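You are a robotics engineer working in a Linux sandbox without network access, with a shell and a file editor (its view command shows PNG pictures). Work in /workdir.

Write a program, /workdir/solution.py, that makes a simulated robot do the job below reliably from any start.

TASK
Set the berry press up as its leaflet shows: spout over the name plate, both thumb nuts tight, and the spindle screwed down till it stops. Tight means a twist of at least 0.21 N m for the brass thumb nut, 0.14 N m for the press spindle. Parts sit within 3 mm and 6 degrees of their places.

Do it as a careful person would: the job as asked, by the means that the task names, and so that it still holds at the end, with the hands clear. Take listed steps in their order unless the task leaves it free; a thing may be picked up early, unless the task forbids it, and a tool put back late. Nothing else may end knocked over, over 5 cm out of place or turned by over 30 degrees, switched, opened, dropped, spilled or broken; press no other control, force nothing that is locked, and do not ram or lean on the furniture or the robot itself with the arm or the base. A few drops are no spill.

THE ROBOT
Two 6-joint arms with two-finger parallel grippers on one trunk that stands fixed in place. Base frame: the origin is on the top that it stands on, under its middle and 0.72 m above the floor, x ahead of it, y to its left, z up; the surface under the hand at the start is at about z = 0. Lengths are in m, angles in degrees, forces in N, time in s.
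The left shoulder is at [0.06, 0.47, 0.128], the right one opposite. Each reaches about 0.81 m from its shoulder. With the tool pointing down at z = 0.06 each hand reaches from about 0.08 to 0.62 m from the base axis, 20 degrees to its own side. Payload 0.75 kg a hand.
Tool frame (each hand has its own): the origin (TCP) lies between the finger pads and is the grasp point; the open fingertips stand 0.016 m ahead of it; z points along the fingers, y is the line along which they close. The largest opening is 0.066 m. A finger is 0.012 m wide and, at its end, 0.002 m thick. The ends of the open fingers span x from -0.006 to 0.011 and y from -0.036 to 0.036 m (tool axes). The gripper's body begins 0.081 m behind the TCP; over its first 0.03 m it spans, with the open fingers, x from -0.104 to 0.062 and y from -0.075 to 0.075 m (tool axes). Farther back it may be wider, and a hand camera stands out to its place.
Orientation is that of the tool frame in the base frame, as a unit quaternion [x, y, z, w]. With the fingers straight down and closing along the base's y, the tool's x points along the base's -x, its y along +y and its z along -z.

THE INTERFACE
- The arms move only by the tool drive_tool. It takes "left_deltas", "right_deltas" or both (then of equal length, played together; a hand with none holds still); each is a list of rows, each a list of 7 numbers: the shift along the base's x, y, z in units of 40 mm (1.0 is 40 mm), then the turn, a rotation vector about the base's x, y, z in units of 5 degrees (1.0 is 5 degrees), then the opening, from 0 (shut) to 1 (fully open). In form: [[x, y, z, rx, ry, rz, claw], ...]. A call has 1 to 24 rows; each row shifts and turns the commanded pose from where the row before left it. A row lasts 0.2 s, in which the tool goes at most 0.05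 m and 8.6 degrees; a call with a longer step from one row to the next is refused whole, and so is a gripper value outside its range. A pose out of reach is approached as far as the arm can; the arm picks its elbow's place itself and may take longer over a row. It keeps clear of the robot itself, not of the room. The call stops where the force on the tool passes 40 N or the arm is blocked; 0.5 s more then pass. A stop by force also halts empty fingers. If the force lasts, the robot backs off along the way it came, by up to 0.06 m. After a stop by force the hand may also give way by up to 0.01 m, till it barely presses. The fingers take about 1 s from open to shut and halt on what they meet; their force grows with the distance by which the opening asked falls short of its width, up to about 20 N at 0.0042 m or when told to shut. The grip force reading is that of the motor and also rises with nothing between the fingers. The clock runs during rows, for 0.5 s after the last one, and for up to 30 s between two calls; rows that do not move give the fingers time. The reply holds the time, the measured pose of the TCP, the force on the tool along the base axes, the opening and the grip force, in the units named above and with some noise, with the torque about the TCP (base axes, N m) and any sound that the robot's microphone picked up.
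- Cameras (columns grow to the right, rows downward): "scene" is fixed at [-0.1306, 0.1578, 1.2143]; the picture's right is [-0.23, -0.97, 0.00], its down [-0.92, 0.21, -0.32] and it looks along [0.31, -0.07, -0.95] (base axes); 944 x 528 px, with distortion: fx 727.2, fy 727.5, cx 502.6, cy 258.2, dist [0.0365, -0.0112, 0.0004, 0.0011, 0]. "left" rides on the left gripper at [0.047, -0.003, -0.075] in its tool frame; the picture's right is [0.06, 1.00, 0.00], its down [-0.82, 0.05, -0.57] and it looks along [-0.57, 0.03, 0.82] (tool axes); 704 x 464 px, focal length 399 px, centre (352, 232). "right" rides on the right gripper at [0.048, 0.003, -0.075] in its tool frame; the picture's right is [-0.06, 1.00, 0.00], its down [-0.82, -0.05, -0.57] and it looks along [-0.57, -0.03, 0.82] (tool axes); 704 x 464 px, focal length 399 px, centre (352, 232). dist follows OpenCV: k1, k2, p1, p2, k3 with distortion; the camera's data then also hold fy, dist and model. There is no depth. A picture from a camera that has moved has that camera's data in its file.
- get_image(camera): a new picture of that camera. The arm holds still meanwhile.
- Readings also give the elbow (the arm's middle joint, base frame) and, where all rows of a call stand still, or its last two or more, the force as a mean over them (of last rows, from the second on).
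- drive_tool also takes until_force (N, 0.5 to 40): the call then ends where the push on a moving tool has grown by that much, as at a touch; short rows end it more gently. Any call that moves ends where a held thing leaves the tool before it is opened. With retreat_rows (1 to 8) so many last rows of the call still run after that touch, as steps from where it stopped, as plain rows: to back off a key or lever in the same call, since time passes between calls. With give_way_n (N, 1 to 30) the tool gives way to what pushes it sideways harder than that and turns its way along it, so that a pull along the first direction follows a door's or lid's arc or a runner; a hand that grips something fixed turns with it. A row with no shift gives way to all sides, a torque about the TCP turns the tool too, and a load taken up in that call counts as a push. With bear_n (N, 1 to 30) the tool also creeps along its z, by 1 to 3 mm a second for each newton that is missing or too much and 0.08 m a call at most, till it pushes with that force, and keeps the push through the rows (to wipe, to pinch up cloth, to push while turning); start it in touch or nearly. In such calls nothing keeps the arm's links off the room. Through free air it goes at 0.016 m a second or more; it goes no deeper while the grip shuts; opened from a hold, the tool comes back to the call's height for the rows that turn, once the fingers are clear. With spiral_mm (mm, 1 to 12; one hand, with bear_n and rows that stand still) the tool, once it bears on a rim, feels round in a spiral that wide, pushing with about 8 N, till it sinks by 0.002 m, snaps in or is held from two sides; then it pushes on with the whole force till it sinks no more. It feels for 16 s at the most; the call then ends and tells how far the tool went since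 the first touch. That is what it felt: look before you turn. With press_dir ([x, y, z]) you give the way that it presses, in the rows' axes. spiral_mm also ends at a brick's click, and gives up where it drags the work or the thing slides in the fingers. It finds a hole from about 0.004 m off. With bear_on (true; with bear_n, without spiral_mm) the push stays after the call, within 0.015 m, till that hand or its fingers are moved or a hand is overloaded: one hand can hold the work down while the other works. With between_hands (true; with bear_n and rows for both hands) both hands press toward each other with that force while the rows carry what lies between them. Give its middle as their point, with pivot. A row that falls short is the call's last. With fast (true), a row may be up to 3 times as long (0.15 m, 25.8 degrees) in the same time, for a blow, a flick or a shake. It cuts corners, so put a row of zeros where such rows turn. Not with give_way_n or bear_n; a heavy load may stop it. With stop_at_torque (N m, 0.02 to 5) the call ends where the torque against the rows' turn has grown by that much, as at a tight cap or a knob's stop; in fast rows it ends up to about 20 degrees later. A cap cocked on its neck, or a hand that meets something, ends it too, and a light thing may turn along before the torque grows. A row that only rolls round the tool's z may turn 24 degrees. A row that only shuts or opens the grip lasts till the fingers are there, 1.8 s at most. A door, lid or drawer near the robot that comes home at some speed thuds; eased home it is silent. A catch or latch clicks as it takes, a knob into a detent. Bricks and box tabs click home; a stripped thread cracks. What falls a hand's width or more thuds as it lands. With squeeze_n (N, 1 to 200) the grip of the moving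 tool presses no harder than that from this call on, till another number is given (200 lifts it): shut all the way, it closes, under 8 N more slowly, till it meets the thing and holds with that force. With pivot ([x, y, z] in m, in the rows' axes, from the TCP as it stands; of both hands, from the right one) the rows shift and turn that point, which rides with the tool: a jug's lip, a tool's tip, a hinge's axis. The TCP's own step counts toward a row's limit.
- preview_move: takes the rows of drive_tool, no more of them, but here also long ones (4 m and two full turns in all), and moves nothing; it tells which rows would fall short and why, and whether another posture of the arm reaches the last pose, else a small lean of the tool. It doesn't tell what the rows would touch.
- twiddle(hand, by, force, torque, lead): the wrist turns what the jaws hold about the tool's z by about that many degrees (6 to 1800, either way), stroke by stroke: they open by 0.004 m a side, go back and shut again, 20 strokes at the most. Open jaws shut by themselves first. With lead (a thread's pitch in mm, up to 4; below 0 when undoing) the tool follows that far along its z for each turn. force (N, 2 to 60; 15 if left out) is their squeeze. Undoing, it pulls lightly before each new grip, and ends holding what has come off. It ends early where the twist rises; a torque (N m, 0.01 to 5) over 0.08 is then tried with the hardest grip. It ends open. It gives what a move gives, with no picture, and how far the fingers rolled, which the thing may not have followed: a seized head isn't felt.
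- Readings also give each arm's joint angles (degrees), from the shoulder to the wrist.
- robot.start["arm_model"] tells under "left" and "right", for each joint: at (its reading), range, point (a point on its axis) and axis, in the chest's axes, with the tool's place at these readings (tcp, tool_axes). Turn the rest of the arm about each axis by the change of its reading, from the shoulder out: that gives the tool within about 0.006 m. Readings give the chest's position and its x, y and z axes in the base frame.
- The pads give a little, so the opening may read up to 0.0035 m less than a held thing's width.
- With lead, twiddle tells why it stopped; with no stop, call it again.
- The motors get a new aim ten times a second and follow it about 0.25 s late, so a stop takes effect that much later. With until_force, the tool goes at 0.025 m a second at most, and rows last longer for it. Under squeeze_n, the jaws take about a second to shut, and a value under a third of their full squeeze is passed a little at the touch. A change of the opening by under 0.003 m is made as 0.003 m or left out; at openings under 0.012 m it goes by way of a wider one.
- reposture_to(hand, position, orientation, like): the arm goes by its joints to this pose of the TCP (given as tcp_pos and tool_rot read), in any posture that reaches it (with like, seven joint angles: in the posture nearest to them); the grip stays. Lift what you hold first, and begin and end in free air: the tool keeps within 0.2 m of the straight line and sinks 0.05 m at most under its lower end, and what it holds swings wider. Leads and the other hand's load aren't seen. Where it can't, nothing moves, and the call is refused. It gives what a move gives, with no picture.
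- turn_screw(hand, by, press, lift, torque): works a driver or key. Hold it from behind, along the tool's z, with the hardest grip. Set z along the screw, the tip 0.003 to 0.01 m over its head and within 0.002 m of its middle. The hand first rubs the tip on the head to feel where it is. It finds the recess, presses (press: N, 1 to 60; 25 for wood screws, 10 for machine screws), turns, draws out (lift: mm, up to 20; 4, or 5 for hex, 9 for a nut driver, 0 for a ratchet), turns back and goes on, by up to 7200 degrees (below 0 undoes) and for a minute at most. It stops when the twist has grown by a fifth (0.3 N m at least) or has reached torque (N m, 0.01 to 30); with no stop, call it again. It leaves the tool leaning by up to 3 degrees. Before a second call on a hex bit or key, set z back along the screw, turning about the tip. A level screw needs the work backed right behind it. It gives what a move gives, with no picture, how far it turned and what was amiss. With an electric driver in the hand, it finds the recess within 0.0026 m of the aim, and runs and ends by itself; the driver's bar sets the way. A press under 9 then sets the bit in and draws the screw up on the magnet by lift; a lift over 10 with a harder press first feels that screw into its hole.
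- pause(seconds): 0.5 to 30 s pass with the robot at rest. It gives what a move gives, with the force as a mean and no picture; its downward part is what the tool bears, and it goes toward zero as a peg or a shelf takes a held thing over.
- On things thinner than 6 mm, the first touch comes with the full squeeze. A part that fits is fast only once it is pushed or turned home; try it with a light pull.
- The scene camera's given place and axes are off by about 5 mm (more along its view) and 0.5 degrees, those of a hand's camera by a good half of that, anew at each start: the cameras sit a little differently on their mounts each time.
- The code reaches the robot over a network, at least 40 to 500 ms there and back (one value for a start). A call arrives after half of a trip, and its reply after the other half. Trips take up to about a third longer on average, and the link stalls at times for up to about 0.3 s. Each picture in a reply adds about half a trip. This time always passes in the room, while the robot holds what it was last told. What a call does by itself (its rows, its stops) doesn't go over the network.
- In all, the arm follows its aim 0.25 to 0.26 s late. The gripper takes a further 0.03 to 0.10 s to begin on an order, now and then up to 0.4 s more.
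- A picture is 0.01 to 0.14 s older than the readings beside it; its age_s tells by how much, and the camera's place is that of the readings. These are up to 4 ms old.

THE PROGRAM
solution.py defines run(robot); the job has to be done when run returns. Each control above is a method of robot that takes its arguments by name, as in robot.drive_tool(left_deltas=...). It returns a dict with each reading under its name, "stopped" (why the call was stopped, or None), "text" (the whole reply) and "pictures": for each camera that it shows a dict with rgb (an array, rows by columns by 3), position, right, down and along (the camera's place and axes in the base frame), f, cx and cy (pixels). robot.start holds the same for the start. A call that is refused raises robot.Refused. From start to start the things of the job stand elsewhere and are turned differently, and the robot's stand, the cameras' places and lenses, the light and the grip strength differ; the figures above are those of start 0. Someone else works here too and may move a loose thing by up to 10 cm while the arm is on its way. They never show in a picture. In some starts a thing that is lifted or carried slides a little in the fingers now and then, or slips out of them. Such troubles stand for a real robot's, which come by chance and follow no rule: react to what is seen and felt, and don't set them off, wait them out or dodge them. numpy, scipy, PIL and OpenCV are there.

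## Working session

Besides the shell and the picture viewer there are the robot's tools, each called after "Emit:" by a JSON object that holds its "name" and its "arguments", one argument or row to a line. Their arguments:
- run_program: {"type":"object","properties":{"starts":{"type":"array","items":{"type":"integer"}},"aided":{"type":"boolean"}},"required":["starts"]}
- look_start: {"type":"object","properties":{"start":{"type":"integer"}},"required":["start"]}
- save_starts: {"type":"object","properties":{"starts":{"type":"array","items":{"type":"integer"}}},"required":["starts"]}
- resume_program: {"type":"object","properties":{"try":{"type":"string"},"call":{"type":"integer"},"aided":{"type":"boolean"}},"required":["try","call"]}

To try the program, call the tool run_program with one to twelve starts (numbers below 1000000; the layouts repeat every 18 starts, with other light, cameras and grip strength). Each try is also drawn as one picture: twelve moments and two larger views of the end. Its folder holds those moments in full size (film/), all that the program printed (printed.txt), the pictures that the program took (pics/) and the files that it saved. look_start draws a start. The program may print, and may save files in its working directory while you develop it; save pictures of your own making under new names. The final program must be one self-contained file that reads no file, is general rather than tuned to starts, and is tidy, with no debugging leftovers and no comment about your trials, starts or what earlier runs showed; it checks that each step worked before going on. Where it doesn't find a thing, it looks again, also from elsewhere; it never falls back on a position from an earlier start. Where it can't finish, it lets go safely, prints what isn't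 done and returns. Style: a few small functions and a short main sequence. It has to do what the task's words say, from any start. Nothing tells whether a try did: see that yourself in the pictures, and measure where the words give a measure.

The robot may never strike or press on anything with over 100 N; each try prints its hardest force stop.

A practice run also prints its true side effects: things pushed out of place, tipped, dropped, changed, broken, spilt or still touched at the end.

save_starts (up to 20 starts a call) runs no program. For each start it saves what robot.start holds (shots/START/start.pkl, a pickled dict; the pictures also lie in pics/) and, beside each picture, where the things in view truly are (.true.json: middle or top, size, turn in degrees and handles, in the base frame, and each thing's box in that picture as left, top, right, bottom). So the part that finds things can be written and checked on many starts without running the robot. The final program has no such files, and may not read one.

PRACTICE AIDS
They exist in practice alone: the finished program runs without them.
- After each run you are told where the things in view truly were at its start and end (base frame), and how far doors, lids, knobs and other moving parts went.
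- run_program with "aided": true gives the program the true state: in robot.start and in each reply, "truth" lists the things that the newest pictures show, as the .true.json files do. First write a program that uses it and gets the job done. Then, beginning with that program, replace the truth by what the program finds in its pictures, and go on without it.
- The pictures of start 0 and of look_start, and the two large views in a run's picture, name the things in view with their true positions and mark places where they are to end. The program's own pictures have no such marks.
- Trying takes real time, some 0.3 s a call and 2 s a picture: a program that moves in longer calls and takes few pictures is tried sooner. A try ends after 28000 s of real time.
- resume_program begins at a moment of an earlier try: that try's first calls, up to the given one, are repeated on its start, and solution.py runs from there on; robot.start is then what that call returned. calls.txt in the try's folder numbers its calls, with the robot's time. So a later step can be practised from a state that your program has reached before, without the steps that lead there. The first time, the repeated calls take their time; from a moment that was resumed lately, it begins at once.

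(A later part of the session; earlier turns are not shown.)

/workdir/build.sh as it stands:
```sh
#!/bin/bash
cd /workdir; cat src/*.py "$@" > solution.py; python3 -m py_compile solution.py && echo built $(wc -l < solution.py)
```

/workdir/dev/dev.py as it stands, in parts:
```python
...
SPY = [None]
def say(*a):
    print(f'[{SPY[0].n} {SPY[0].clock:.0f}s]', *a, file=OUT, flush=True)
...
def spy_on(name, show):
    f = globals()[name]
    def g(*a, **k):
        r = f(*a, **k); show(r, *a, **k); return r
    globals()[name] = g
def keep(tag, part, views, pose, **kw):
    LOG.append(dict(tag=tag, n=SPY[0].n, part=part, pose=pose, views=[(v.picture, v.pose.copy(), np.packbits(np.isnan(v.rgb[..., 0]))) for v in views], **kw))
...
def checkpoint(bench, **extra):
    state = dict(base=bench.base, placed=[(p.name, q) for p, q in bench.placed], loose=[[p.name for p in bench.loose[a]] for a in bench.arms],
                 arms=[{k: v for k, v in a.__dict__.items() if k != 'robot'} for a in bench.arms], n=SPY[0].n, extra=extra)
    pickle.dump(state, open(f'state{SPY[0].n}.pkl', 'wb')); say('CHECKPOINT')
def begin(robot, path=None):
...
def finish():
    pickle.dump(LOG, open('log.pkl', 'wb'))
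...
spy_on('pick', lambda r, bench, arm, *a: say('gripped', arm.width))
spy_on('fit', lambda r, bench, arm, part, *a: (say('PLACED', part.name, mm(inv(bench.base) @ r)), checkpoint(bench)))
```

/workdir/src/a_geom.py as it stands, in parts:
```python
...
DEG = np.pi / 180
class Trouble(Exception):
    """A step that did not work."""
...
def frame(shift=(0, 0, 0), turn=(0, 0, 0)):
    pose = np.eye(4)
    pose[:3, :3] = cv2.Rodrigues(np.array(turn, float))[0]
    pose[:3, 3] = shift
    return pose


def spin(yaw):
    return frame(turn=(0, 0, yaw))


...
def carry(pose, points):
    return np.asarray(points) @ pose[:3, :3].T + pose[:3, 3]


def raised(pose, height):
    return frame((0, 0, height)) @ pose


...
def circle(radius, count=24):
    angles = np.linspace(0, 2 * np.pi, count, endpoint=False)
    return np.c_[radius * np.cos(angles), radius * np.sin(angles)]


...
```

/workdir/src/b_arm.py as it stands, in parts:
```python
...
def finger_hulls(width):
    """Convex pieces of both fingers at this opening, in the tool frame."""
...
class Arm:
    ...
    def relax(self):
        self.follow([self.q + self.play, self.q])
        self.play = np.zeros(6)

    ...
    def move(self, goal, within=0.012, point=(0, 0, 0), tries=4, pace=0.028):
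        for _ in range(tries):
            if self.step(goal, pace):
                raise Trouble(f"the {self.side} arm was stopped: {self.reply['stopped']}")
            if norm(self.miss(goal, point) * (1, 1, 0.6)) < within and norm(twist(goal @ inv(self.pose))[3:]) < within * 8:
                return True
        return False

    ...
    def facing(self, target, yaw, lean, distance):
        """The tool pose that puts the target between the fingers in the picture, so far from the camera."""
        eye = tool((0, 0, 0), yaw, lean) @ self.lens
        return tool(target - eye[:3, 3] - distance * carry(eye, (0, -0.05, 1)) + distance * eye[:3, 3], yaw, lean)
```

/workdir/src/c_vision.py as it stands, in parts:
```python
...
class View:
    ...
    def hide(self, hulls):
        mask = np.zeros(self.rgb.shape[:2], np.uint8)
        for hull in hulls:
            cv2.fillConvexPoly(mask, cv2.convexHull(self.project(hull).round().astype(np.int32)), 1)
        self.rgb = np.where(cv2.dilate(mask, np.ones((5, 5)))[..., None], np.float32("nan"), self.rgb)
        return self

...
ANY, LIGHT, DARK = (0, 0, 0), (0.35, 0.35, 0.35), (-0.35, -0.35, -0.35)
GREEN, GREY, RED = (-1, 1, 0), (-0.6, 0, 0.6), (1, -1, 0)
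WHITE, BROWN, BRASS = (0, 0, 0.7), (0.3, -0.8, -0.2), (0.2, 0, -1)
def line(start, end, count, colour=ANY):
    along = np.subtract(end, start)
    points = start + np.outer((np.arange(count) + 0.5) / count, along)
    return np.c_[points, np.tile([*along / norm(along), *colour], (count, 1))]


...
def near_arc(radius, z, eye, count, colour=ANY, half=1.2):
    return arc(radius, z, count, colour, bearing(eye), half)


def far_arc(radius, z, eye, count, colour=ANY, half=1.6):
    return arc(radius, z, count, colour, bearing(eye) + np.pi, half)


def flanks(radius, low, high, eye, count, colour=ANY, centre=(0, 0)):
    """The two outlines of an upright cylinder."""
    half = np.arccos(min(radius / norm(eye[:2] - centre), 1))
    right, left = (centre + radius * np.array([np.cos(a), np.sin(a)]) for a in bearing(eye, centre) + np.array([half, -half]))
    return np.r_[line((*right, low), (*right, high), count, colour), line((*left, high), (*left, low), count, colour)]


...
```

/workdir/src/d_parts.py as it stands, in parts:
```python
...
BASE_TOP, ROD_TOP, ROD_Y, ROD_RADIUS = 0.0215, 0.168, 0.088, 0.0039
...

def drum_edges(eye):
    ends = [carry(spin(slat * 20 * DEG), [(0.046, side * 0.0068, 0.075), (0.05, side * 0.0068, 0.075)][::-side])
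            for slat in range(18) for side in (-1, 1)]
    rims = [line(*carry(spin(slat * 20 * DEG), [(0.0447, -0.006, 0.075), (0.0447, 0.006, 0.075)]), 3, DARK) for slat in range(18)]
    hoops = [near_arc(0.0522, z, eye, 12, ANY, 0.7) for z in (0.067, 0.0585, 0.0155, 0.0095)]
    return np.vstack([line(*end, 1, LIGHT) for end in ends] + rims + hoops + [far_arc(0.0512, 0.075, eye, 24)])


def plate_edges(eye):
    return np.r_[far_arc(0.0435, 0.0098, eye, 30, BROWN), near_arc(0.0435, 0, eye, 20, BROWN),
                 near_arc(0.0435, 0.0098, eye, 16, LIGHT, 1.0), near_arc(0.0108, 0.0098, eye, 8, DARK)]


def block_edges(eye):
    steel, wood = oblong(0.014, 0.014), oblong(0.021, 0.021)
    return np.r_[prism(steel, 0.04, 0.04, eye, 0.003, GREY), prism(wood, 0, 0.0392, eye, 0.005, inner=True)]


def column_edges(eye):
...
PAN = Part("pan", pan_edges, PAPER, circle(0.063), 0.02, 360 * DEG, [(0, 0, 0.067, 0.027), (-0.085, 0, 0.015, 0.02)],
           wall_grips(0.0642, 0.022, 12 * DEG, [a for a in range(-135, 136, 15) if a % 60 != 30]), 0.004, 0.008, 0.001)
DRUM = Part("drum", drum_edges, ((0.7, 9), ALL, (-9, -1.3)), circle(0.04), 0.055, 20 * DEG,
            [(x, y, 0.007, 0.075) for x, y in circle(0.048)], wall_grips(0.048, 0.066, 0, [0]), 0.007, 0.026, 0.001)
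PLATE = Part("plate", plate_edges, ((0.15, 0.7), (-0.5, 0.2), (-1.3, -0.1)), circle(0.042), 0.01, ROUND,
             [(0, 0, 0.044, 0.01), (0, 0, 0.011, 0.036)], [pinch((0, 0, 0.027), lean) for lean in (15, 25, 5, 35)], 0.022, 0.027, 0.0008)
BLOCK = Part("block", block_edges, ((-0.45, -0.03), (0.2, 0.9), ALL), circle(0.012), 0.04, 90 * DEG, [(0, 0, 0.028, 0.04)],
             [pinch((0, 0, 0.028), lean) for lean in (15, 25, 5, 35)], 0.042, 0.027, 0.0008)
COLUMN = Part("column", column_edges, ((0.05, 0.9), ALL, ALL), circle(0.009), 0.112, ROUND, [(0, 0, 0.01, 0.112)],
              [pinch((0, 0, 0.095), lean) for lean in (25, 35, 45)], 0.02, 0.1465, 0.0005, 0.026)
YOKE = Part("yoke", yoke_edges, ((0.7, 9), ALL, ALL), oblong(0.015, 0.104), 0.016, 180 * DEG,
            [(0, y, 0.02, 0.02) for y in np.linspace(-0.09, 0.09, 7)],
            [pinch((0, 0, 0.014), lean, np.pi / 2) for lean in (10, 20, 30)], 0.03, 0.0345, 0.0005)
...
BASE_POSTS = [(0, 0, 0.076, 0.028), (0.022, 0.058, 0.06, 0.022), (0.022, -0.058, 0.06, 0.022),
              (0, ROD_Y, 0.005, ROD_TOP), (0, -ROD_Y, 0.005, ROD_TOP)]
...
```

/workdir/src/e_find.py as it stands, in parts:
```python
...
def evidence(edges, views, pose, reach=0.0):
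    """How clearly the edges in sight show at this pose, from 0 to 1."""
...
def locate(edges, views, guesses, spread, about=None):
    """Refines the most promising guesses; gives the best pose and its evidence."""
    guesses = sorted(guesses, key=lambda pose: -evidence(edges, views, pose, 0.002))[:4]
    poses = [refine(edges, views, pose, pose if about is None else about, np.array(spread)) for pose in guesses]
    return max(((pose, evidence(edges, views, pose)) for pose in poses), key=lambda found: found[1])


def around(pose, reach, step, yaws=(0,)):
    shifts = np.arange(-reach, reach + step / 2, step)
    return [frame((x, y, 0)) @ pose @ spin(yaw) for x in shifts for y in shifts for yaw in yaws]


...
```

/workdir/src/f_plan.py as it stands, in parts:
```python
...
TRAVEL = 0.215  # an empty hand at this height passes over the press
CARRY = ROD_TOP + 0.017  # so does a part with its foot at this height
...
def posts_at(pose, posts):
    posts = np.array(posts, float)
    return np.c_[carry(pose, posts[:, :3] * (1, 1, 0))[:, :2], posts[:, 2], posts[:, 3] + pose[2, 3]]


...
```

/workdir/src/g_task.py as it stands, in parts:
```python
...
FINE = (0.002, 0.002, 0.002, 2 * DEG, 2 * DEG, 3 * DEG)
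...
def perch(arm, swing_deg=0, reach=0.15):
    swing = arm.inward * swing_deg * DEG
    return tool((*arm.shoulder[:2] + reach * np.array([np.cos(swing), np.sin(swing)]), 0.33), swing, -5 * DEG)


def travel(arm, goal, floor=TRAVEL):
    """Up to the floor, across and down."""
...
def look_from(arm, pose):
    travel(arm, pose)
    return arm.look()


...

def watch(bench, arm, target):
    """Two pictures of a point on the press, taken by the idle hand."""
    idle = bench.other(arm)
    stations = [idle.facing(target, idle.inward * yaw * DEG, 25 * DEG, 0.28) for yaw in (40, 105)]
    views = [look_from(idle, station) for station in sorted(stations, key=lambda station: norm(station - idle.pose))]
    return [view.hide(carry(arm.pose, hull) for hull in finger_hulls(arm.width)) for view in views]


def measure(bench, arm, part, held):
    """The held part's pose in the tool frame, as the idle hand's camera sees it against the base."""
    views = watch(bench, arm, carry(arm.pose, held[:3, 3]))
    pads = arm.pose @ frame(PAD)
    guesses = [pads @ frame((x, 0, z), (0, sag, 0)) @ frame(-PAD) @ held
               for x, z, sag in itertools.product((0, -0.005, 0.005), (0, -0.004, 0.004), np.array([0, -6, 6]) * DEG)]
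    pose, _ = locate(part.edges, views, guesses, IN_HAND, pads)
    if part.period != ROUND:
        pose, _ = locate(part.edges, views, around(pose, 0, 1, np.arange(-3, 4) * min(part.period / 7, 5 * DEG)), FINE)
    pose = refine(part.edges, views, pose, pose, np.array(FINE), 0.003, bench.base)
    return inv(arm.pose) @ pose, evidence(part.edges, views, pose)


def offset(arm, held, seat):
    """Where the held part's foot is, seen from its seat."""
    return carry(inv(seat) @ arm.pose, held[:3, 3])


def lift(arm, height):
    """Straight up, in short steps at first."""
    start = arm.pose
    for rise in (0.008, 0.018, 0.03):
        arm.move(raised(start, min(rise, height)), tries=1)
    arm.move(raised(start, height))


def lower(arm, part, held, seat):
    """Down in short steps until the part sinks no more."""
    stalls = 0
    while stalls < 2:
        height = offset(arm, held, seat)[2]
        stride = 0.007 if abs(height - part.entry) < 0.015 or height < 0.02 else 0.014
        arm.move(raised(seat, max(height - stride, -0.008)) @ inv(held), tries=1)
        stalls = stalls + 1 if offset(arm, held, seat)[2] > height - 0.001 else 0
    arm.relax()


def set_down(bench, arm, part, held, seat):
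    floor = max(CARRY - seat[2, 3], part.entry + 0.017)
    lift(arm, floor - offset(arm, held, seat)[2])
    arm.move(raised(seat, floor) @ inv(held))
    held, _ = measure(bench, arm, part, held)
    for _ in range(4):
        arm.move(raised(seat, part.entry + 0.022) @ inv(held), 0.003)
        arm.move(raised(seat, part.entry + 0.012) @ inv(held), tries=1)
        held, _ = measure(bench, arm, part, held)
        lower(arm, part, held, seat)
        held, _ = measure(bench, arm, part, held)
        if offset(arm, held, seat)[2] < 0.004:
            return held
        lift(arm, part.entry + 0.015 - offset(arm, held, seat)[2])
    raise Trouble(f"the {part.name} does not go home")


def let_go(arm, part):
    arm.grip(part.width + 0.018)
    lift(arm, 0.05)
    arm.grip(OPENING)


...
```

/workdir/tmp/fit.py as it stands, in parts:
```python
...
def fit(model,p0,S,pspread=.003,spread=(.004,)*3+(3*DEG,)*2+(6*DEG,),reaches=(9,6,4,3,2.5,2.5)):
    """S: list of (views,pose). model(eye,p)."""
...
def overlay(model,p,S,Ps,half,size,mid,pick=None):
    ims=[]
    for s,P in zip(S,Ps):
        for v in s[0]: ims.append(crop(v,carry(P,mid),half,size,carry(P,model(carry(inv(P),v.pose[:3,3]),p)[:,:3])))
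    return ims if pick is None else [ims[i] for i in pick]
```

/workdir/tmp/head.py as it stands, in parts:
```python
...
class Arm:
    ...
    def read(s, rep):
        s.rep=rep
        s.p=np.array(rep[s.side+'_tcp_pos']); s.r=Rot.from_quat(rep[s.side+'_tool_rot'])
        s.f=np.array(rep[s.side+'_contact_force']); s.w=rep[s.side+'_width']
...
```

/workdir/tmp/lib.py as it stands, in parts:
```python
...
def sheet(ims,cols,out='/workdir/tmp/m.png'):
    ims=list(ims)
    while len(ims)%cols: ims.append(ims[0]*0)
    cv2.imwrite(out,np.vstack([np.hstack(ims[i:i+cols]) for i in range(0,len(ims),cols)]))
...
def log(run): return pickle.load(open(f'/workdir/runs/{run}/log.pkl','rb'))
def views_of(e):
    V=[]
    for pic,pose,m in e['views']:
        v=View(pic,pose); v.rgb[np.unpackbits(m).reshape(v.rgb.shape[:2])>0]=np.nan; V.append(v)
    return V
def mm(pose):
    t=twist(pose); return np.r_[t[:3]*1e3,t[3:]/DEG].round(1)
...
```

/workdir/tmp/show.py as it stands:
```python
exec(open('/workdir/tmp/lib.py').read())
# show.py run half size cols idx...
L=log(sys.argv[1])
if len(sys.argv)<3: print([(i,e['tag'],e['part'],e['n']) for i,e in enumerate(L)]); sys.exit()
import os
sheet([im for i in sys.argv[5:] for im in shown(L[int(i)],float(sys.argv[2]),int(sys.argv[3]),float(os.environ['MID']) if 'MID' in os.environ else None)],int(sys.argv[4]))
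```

View /workdir/start0/pics/000_scene.png

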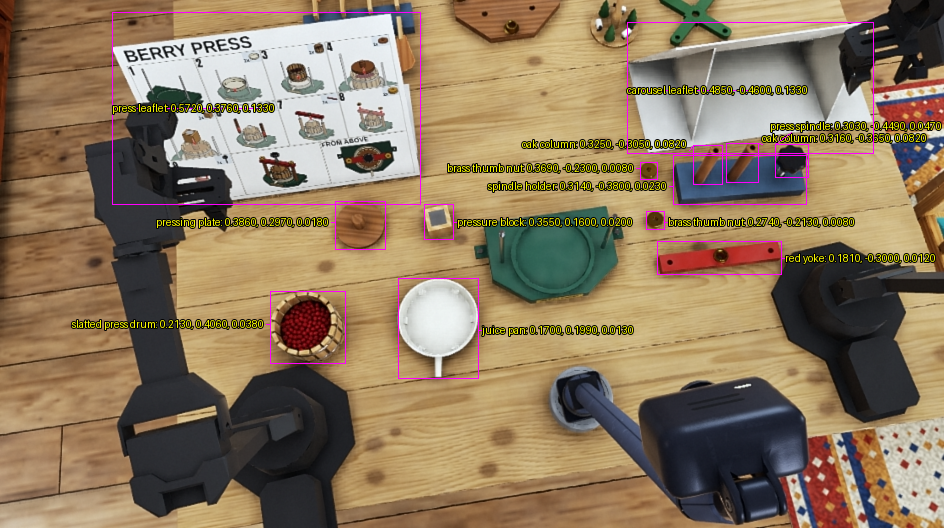

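```bash
cd /workdir && cat runs/019_start0/dev.txt && python3 tmp/show.py 019_start0 && ls runs shots | head -80
```

```text
[45 70s] survey [('pan', [184.0, 195.0]), ('drum', [216.0, 403.0]), ('plate', [389.0, 291.0]), ('block', [353.0, 157.0])]
[48 80s] plan pan 1.51 tilt 19 yaws -88 -81
[51 84s] pre-grasp [ 0.3 -0.1 -0.5  0.1 -0.2  0. ] 0.71
[58 92s] gripped 0.0027
[67 107s] measure pan moved [ 1.6  0.5 -0.5 -5.2 -0.9 -4.1] at [  4.9  -4.2 168.9   2.2  -3.8   5.1] 0.92
[77 122s] measure pan moved [-0.2  0.1  1.1 -0.   0.2 -0.1] at [ 0.2 -1.3 42.3 -0.1  0.   0.3] 0.92
[83 128s] lower (0.3 -0.2 12.8) (0.1 0.7 6.0) (-0.2 0.7 1.1) (0.5 -1.7 0.8) (1.3 -2.8 -0.1)
[91 140s] measure pan moved [-0.3 -0.3 -1.4  0.4  1.7 -0. ] at [ 0.7 -1.5 23.3  0.5  0.1 -0.5] 0.84
[105 160s] PLACED pan [ 0.9 -1.1 22.1  0.3 -0.2 -0.5]
[105 160s] CHECKPOINT
[114 175s] survey [('drum', [216.0, 403.0]), ('plate', [389.0, 291.0]), ('block', [354.0, 156.0])]
[117 181s] plan drum 0.12 tilt 15 yaws -18 -76
[120 184s] pre-grasp [ 0.4  0.3 -1.  -0.1 -0.  -1.5] 0.63
[125 191s] gripped 0.0054
[135 208s] measure drum moved [ 0.3 -2.1 -0.6  1.2 -0.9  0.3] at [  -3.7   -0.2  168.2   -2.1    2.1 -160.4] 0.87
[145 221s] measure drum moved [ 0.4 -3.1 -0.1 -0.1  0.2  0.2] at [  -3.    -0.4   61.6    0.2   -0.  -160.6] 0.81
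[154 231s] lower (-0.3 -1.4 34.1) (0.7 0.5 27.9) (-1.0 -0.9 21.8) (-1.1 -1.7 14.5) (-0.3 0.7 8.2) (2.5 0.6 2.9) (1.1 2.5 2.7) (0.8 2.9 2.9)
[162 242s] measure drum moved [-0.6  2.3  0.2 -0.3  1.1 -1.1] at [   2.    -1.3   27.5    0.1    0.1 -158.7] 0.84
[176 262s] PLACED drum [   1.5   -2.1   27.1   -0.2   -0.4 -158.8]
[176 262s] CHECKPOINT
[185 276s] survey [('plate', [389.0, 291.0]), ('block', [354.0, 156.0])]
[188 282s] plan plate 0.67 tilt 15 yaws -28 -51
[191 285s] pre-grasp [-0.1 -0.3 -0.1  0.1 -0.1 -0. ] 0.74
[195 290s] gripped 0.0207
[205 307s] measure plate moved [-1.5 -1.1 -0.6 -0.6 -0.5  0. ] at [  0.6  -1.8 176.6   1.4  -0.3 -44.7] 0.78
[211 315s] measure plate moved [-1.4 -0.8  4.6 -6.1  2.3  1.6] at [  1.6   1.4 107.    6.7  -0.4 -44.8] 0.68
[221 325s] lower (1.2 -0.9 34.0) (-0.9 1.5 25.1) (-0.0 2.8 19.8) (0.0 1.7 14.6) (1.3 -0.2 8.1) (2.3 -1.2 4.8) (1.1 -2.0 1.5) (1.0 -2.1 1.3) (1.1 -2.1 1.3)
[228 334s] measure plate moved [-3.7  0.3 -2.8  0.7 -3.4 -0.2] at [  2.1  -4.7  77.8  -2.5  -3.3 -45.6] 0.38
[239 346s] measure plate moved [ 5.2 -1.   2.7 -4.3  0.8  1. ] at [ -3.4   3.6 109.5   4.3  -0.9 -45. ] 0.6
[248 356s] lower (1.2 2.2 29.0) (-0.2 -1.3 22.8) (-1.2 1.0 12.7) (-0.9 -0.4 6.7) (1.0 -0.8 5.7) (2.1 -1.5 4.6) (2.3 -1.6 4.6) (2.2 -1.6 4.5)
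[255 364s] measure plate moved [-6.1  0.9 -3.1 -2.7 -5.7  0.3] at [  8.2  -6.1  81.5  -0.2  -7.3 -43.8] 0.46
[266 377s] measure plate moved [ 6.8  1.6  1.4  2.7  5.8 -0.6] at [ -6.5   6.4 109.4  -0.4   6.3 -46.2] 0.64
[274 385s] lower (0.2 1.1 28.8) (0.4 0.3 23.4) (-1.4 0.1 14.0) (-1.1 0.1 7.4) (2.6 0.2 6.0) (3.8 -0.1 5.8) (3.4 -0.3 5.5)
[281 394s] measure plate moved [-2.3  2.9 -3.5 -0.3 -1.  -0.4] at [  5.9  -1.6  81.6  -0.9  -2.2 -44.7] 0.51
[292 406s] measure plate moved [ 6.1  1.5  5.6 -0.7  2.7 -0. ] at [ -5.1   3.9 106.7   1.6   2.4 -45.3] 0.6
[300 414s] lower (-0.5 2.2 28.4) (-0.3 -0.8 21.1) (0.8 -1.2 17.3) (0.2 0.6 11.9) (0.7 2.8 5.4) (1.5 2.5 5.0) (1.9 2.5 4.6)
[307 423s] measure plate moved [-0.  -0.8 -5.4 -0.2 -6.4  0. ] at [  4.7  -0.9  82.4  -3.2  -6.4 -43.4] 0.54
[(0, 'pre', 'pan', 51), (1, 'gauge', 'pan', 67), (2, 'gauge', 'pan', 77), (3, 'gauge', 'pan', 91), (4, 'gauge', 'pan', 105), (5, 'pre', 'drum', 120), (6, 'gauge', 'drum', 135), (7, 'gauge', 'drum', 145), (8, 'gauge', 'drum', 162), (9, 'gauge', 'drum', 176), (10, 'pre', 'plate', 191), (11, 'gauge', 'plate', 205), (12, 'gauge', 'plate', 211), (13, 'gauge', 'plate', 228), (14, 'gauge', 'plate', 239), (15, 'gauge', 'plate', 255), (16, 'gauge', 'plate', 266), (17, 'gauge', 'plate', 281), (18, 'gauge', 'plate', 292), (19, 'gauge', 'plate', 307)]
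runs:
002_start1
003_start0
004_start0
005_start0
005_start1
005_start15
005_start8
006_start8
007_start0
007_start15
008_start12
008_start14
008_start2
008_start5
008_start6
008_start7
009_start0
010_start0
011_start0
012_start0
013_start0
014_start0
015_start0
016_start0
017_start0
018_start0
019_start0

shots:
0
1
10
11
12
13
14
15
16
17
2
3
4
5
6
7
8
9
```

```bash
cd /workdir && python3 tmp/show.py 019_start0 .08 480 4 7 9 11 12 && cp tmp/m.png tmp/m1.png
```

```text
(no output)
```

View /workdir/tmp/m1.png

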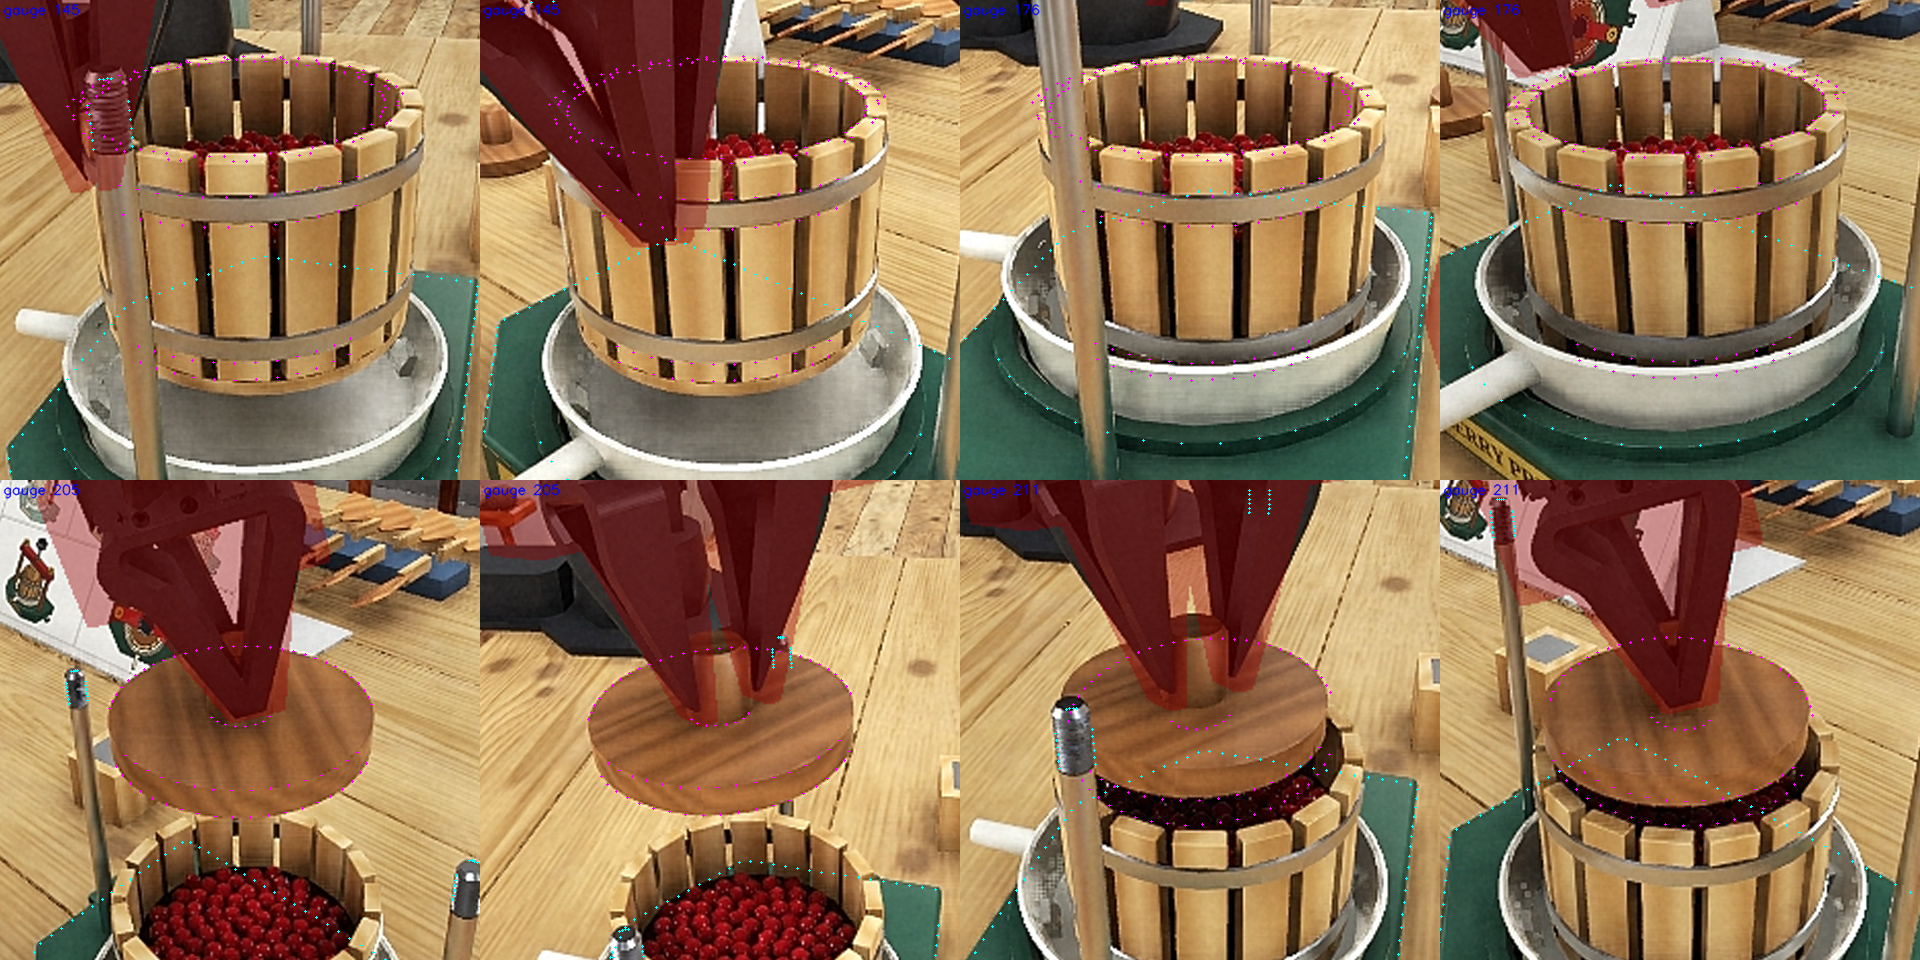

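```bash
cd /workdir && cat > tmp/t12.py <<'EOF'
exec(open('/workdir/tmp/fit.py').read())
L=log('019_start0'); base=L[1]['base']; rods=posts_at(base,BASE_POSTS[-2:])
def drum(eye,p):
    Ro,w,Ri,Rt,Rh,h1,h2,h3,h4,Rb,wi=p
    E=[]
    for k in range(16):
        s=spin(k*22.5*DEG); facing=s[:2,0]@(eye[:2]-.05*s[:2,0])/norm(eye-(0,0,.05))
        for sd in(-1,1):
            if facing>.45: E.append(line(*carry(s,[(Ro,sd*w,.022),(Ro,sd*w,.056)][::sd]),4,LIGHT))
            if facing<-.55: E.append(line(*carry(s,[(Ri,sd*wi,.06),(Ri,sd*wi,.072)][::-sd]),2,LIGHT))
            if eye[2]>1.2*norm(eye[:2]): E.append(line(*carry(s,[(0.046,sd*w,.075),(0.05,sd*w,.075)][::-sd]),1,LIGHT))
        E.append(line(*carry(s,[(Rt,-0.006,0.075),(Rt,0.006,0.075)]),2,DARK))
    hoops=[near_arc(Rh,z,eye,14,c,1.0) for z,c in ((h1,np.negative(GREY)),(h2,GREY),(h3,np.negative(GREY)),(h4,GREY))]
    return np.vstack(E+hoops+[near_arc(Rb,0,eye,16,ANY,1.1)])
S=[]
for i in (6,7,8,9):
    V=views_of(L[i])
    for v in V: v.posts=np.r_[rods,posts_at(L[4]['pose'],PAN.posts)]
    S.append((V,L[i]['pose']))
S.append((views_of(L[5]),L[5]['pose']))
p0=[.0509,.0078,.0446,.0446,.0523,.0675,.0595,.016,.0087,.051,.0078]
for k,(V,P) in enumerate(S):
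    ev=[evidence(lambda e:drum(e,p0),V,P@spin(y*DEG),.002) for y in range(-10,13,2)]; print(np.round(ev,2))
    Q,c=locate(lambda e:drum(e,p0),V,around(P,.003,.003,np.arange(0,22.5,3.75)*DEG),FINE); print(mm(inv(base)@Q),c)
    S[k]=(V,Q)
p,Ps=fit(drum,p0,S,.001,reaches=(4,3,2.5,2.5))
for P,s in zip(Ps,S): print(mm(inv(base)@P),mm(inv(s[1])@P),evidence(lambda e:drum(e,p),s[0],P))
sheet(overlay(drum,p,S,Ps,.065,640,(0,0,.04),[1,2,6,7,5,8]),3)
EOF
python3 tmp/t12.py
```

```text
[0.72 0.79 0.79 0.72 0.6  0.58 0.57 0.55 0.54 0.55 0.59 0.68]
[  -2.7    1.3  168.2   -1.3    3.  -144.9] 0.7257872749118347
[0.64 0.62 0.65 0.67 0.63 0.59 0.58 0.57 0.61 0.6  0.6  0.63]
[   1.7    3.8   61.1    1.7    1.2 -145.1] 0.7262055948252655
[0.74 0.77 0.82 0.73 0.65 0.6  0.58 0.6  0.6  0.63 0.66 0.73]
[   4.8    1.1   26.9    0.7    0.6 -144.1] 0.7869885150653588
[0.79 0.8  0.83 0.76 0.69 0.64 0.64 0.64 0.68 0.69 0.71 0.79]
[   5.2    1.2   26.3    1.1    0.1 -144.3] 0.8179920968175864
[0.76 0.68 0.53 0.48 0.49 0.48 0.47 0.43 0.45 0.47 0.64 0.78]
[-71.7 420.3  -1.5   0.1  -0.7 -91.1] 0.7026747939516979
dims [51.14  7.86 45.36 45.1  52.71 67.31 59.31 14.12  8.9  49.36  7.65] n 842 inl 0.73
[  -2.8    1.   167.9   -1.5    2.1 -144.8] [ 0.3  0.3 -0.3  0.6 -0.3  0.1] 0.7497892949710666
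[   1.6    3.7   61.     1.6    0.9 -145.1] [ 0.1 -0.  -0.   0.2 -0.2  0.1] 0.7353226845024926
[   4.8    1.    26.9    0.7    0.2 -144. ] [ 0.   0.1 -0.   0.3 -0.1  0.1] 0.8768414616965337
[   5.4    1.4   26.8    1.3    0.4 -144.3] [-0.3 -0.1  0.4 -0.1  0.2 -0.1] 0.8776159596221935
[-71.7 420.3  -2.2  -0.4  -0.7 -91.2] [-0.1  0.1 -0.7 -0.3 -0.3 -0. ] 0.6968682989062499
```

View /workdir/tmp/m.png

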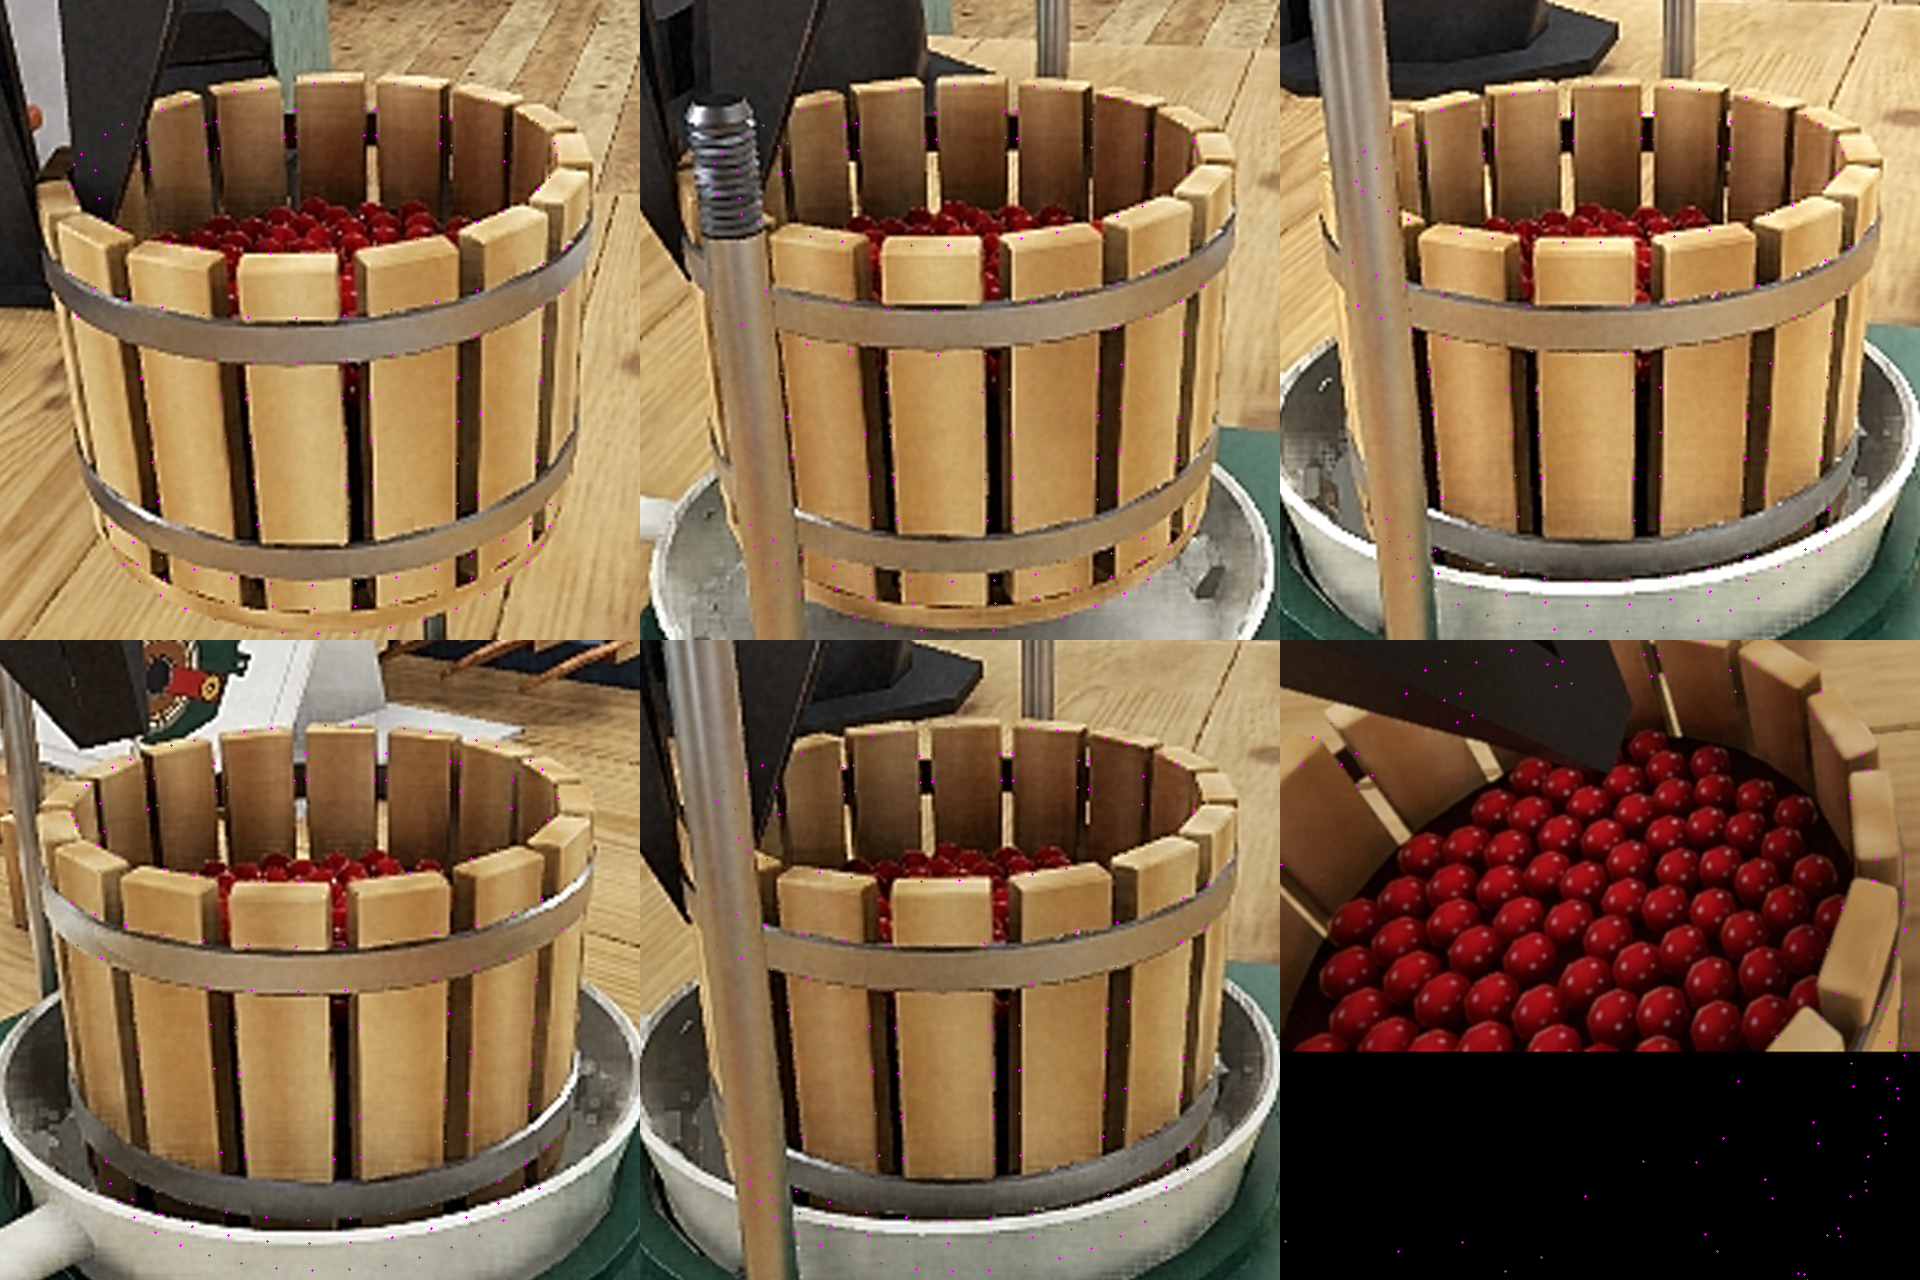

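```bash
cd /workdir && ls runs/019_start0 | head -30; cat runs/019_start0/*.txt | grep -i -E "drum|pan" | head -20; cat shots/0/pics/000_scene.true.json | head -c 1500
```

```text
calls.txt
dev.txt
film
film.png
log.pkl
pics
printed.txt
solution.py
state105.pkl
state176.pkl
[45 70s] survey [('pan', [184.0, 195.0]), ('drum', [216.0, 403.0]), ('plate', [389.0, 291.0]), ('block', [353.0, 157.0])]
[48 80s] plan pan 1.51 tilt 19 yaws -88 -81
[67 107s] measure pan moved [ 1.6  0.5 -0.5 -5.2 -0.9 -4.1] at [  4.9  -4.2 168.9   2.2  -3.8   5.1] 0.92
[77 122s] measure pan moved [-0.2  0.1  1.1 -0.   0.2 -0.1] at [ 0.2 -1.3 42.3 -0.1  0.   0.3] 0.92
[91 140s] measure pan moved [-0.3 -0.3 -1.4  0.4  1.7 -0. ] at [ 0.7 -1.5 23.3  0.5  0.1 -0.5] 0.84
[105 160s] PLACED pan [ 0.9 -1.1 22.1  0.3 -0.2 -0.5]
[114 175s] survey [('drum', [216.0, 403.0]), ('plate', [389.0, 291.0]), ('block', [354.0, 156.0])]
[117 181s] plan drum 0.12 tilt 15 yaws -18 -76
[135 208s] measure drum moved [ 0.3 -2.1 -0.6  1.2 -0.9  0.3] at [  -3.7   -0.2  168.2   -2.1    2.1 -160.4] 0.87
[145 221s] measure drum moved [ 0.4 -3.1 -0.1 -0.1  0.2  0.2] at [  -3.    -0.4   61.6    0.2   -0.  -160.6] 0.81
[162 242s] measure drum moved [-0.6  2.3  0.2 -0.3  1.1 -1.1] at [   2.    -1.3   27.5    0.1    0.1 -158.7] 0.84
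[176 262s] PLACED drum [   1.5   -2.1   27.1   -0.2   -0.4 -158.8]
{"time_s": 0.0, "things": [{"name": "juice pan", "centre": [0.17, 0.199, 0.013], "size": [0.134, 0.165, 0.027], "yaw": -102.0, "tilt": 0, "foot_top_z": [0.0, 0.027], "box": [398, 278, 478, 378]}, {"name": "slatted press drum", "centre": [0.213, 0.406, 0.038], "size": [0.105, 0.105, 0.075], "yaw": -96.0, "tilt": 0, "foot_top_z": [0.0, 0.075], "box": [270, 291, 345, 363]}, {"name": "pressing plate", "centre": [0.386, 0.297, 0.018], "size": [0.087, 0.087, 0.036], "yaw": -108.0, "tilt": 0, "foot_top_z": [0.0, 0.036], "box": [335, 201, 385, 249]}, {"name": "pressure block", "centre": [0.355, 0.16, 0.02], "size": [0.042, 0.042, 0.04], "yaw": -90.0, "tilt": 0, "foot_top_z": [0.0, 0.04], "box": [424, 204, 453, 239]}, {"name": "red yoke", "centre": [0.181, -0.3, 0.012], "size": [0.208, 0.03, 0.024], "yaw": -96.0, "tilt": 0, "foot_top_z": [0.0, 0.024], "box": [657, 241, 781, 274]}, {"name": "oak column", "centre": [0.325, -0.305, 0.082], "size": [0.02, 0.02, 0.112], "yaw": -99.0, "tilt": 0, "foot_top_z": [0.026, 0.138], "box": [693, 145, 722, 184]}, {"name": "oak column", "centre": [0.316, -0.365, 0.082], "size": [0.02, 0.02, 0.112], "yaw": -99.0, "tilt": 0, "foot_top_z": [0.026, 0.138], "box": [726, 143, 758, 182]}, {"name": "press spindle", "centre": [0.303, -0.449, 0.047], "size": [0.051, 0.051, 0.086], "yaw": -99.0, "tilt": 0, "foot_top_z": [0.004, 0.09], "box": [775, 144, 808, 177]}, {"name": "brass thumb nut", "centre": [0.274, -0.213, 0.008], "size": [0.03, 0.03, 0.015], "yaw": 
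```

```bash
cd /workdir && cat > dev/e2.py <<'EOF'
def run(robot):
    for t in robot.start.get('truth', []): print(t['name'], t['centre'], t['yaw'], t['tilt'])
EOF
./build.sh dev/dev.py dev/e2.py
```

```text
built 1007
```

Emit:
{"name": "resume_program", "arguments": {
  "try": "019_start0",
  "call": 176,
  "aided": true
}}

```text
start 0: the program ran to its end; ended at 262 s after 0 calls; force stops 0; side effects: none; picture: runs/020_start0/film.png
truly, at the start (base frame, m): juice pan middle [0.17, 0.199, 0.013], turned -102.0 degrees; slatted press drum middle [0.213, 0.406, 0.038], turned -96.0 degrees; pressing plate middle [0.386, 0.297, 0.018], turned -108.0 degrees; pressure block middle [0.355, 0.16, 0.02], turned -90.0 degrees; red yoke middle [0.181, -0.3, 0.012], turned -96.0 degrees; oak column middle [0.325, -0.305, 0.082], turned -99.0 degrees; oak column middle [0.316, -0.365, 0.082], turned -99.0 degrees; press spindle middle [0.303, -0.449, 0.047], turned -99.0 degrees; brass thumb nut middle [0.274, -0.213, 0.008], turned -94.0 degrees; brass thumb nut middle [0.369, -0.23, 0.008], turned -120.0 degrees; carousel leaflet middle [0.485, -0.46, 0.133], turned 85.0 degrees; spindle holder middle [0.314, -0.38, 0.023], turned -99.0 degrees; press leaflet middle [0.572, 0.376, 0.133], turned -95.0 degrees
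truly, at the end (base frame, m): juice pan middle [0.236, -0.018, 0.037], turned -97.0 degrees; slatted press drum middle [0.254, -0.019, 0.066], turned -149.0 degrees; pressing plate middle [0.386, 0.297, 0.018], turned -108.0 degrees; pressure block middle [0.355, 0.16, 0.02], turned -90.0 degrees; red yoke middle [0.181, -0.3, 0.012], turned -96.0 degrees; oak column middle [0.325, -0.305, 0.082], turned -99.0 degrees; oak column middle [0.316, -0.365, 0.082], turned -99.0 degrees; press spindle middle [0.303, -0.449, 0.047], turned -99.0 degrees; brass thumb nut middle [0.274, -0.213, 0.008], turned -94.0 degrees; brass thumb nut middle [0.369, -0.23, 0.008], turned -120.0 degrees; spindle holder middle [0.314, -0.38, 0.023], turned -99.0 degrees
juice pan [0.236, -0.018, 0.037] -97.0 0
slatted press drum [0.254, -0.019, 0.066] -149.0 0
pressing plate [0.386, 0.297, 0.018] -108.0 0
pressure block [0.355, 0.16, 0.02] -90.0 0
red yoke [0.181, -0.3, 0.012] -96.0 0
oak column [0.325, -0.305, 0.082] -99.0 0
oak column [0.316, -0.365, 0.082] -99.0 0
press spindle [0.303, -0.449, 0.047] -99.0 0
brass thumb nut [0.274, -0.213, 0.008] -94.0 0
brass thumb nut [0.369, -0.23, 0.008] -120.0 0
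spindle holder [0.314, -0.38, 0.023] -99.0 0
```

```bash
cd /workdir && python3 - <<'EOF'
import re
p='src/d_parts.py'; s=open(p).read()
a=s.index('def drum_edges'); b=s.index('def block_edges')
s=s[:a]+'''def drum_edges(eye):
    edges = [near_arc(0.0525, z, eye, 12, np.multiply(side, GREY), 1.0) for z, side in ((0.0673, -1), (0.0593, 1), (0.0145, -1))]
    for slat in map(spin, np.arange(16) * 22.5 * DEG):
        ahead = slat[:2, 0] @ (eye[:2] - 0.05 * slat[:2, 0]) / norm(eye - (0, 0, 0.05))
        edges.append(line(*carry(slat, [(0.0449, -0.006, 0.075), (0.0449, 0.006, 0.075)]), 2, DARK))
        for side in (-1, 1):
            edges.append(line(*carry(slat, [(0.046, side * 0.0078, 0.075), (0.05, side * 0.0078, 0.075)][::-side]), 1, LIGHT))
            if ahead > 0.4:
                edges.append(line(*carry(slat, [(0.051, side * 0.0078, 0.025), (0.051, side * 0.0078, 0.056)][::side]), 3, LIGHT))
    return np.vstack(edges)


def plate_edges(eye):
    return np.r_[far_arc(0.0434, 0.0102, eye, 30, BROWN), near_arc(0.0434, 0, eye, 20),
                 near_arc(0.0434, 0.0102, eye, 16, LIGHT, 1.0), flanks(0.0108, 0.014, 0.032, eye, 4)]


'''+s[b:]
s=s.replace("circle(0.04), 0.055, 20 * DEG","circle(0.04), 0.055, 22.5 * DEG")
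open(p,'w').write(s)

p='src/g_task.py'; s=open(p).read()
a=s.index('def watch'); b=s.index('def measure')
s=s[:a]+'''def watch(bench, arm, target, yaws=(40, 105)):
    """Pictures of a point on the press, taken by this arm, without what the other hand hides."""
    stations = [arm.facing(target, arm.inward * yaw * DEG, 25 * DEG, 0.28) for yaw in yaws]
    stations = [raised(station, max(TRAVEL - station[2, 3], 0)) for station in stations]
    views = [look_from(arm, station) for station in sorted(stations, key=lambda station: norm(station - arm.pose))]
    other = bench.other(arm)
    for view in views:
        view.hide(carry(other.pose, hull) for hull in finger_hulls(other.width))
        view.posts = posts_at(bench.base, BASE_POSTS[-2:])
    return views


'''+s[b:]
s=s.replace("views = watch(bench, arm, carry(arm.pose, held[:3, 3]))","views = watch(bench, bench.other(arm), carry(arm.pose, held[:3, 3]))")
a=s.index('def lower'); b=s.index('def let_go')
s=s[:a]+'''def lower(arm, part, held, seat):
    """Down in short steps; tells whether the part got to its seat."""
    stalls = 0
    while (height := offset(arm, held, seat)[2]) > 0.002 and stalls < 2:
        stride = 0.007 if abs(height - part.entry) < 0.015 or height < 0.02 else 0.014
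        arm.move(raised(seat, max(height - stride, -0.003 * stalls)) @ inv(held), tries=1)
        stalls = stalls + 1 if offset(arm, held, seat)[2] > height - 0.001 else 0
    arm.relax()
    return height < 0.0035


def set_down(bench, arm, part, held, seat):
    floor = max(CARRY - seat[2, 3], part.entry + 0.017)
    lift(arm, floor - offset(arm, held, seat)[2])
    arm.move(raised(seat, floor) @ inv(held))
    held, _ = measure(bench, arm, part, held)
    for _ in range(4):
        arm.move(raised(seat, part.entry + 0.03) @ inv(held), 0.003)
        arm.move(raised(seat, part.entry + 0.02) @ inv(held), tries=1)
        held, _ = measure(bench, arm, part, held)
        if lower(arm, part, held, seat):
            return held
        lift(arm, part.entry + 0.02 - offset(arm, held, seat)[2])
    raise Trouble(f"the {part.name} does not go home")


'''+s[b:]
s=s.replace("""    let_go(arm, part)
    views = watch(bench, arm, seat[:3, 3])
""","""    let_go(arm, part)
    travel(arm, perch(arm, 65))
    views = [view for each in bench.arms for view in watch(bench, each, carry(seat, (0, 0, part.face_z)))]
""")
open(p,'w').write(s)

p='dev/dev.py'; s=open(p).read()
s=s.replace("spy_on('fit', lambda r, bench, arm, part, *a: (say('PLACED', part.name, mm(inv(bench.base) @ r)), checkpoint(bench)))",
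"""def truth(name=''):
    return [(t['name'], t['centre'], t['yaw'], t['tilt']) for t in SPY[0].truth or [] if name in t['name'] and norm(np.subtract(t['centre'][:2], (.24, -.01))) < .15]
spy_on('fit', lambda r, bench, arm, part, *a: (say('PLACED', part.name, mm(inv(bench.base) @ r), truth(part.name)), checkpoint(bench)))""")
open(p,'w').write(s)
EOF
cat > dev/e1.py <<'EOF'
def run(robot):
    bench, X = begin(robot, '/workdir/runs/019_start0/state176.pkl')
    try:
        def at(z, y=0): return bench.base @ frame((0, y, z))
        views = [v for a in bench.arms for v in watch(bench, a, at(.07)[:3, 3], (40, 75, 105, 140))]
        keep('gauge', 'drum', views, bench.placed[1][1], base=bench.base)
        travel(bench.right, perch(bench.right, 65))
        fit(bench, bench.left, PLATE, at(0.0775))
        fit(bench, bench.left, BLOCK, at(0.088))
        fit(bench, bench.right, COLUMN, at(BASE_TOP, ROD_Y))
        fit(bench, bench.right, COLUMN, at(BASE_TOP, -ROD_Y))
        fit(bench, bench.right, YOKE, at(BASE_TOP + .112))
    finally:
        finish()
EOF
./build.sh dev/dev.py dev/e1.py
```

```text
built 1028
```

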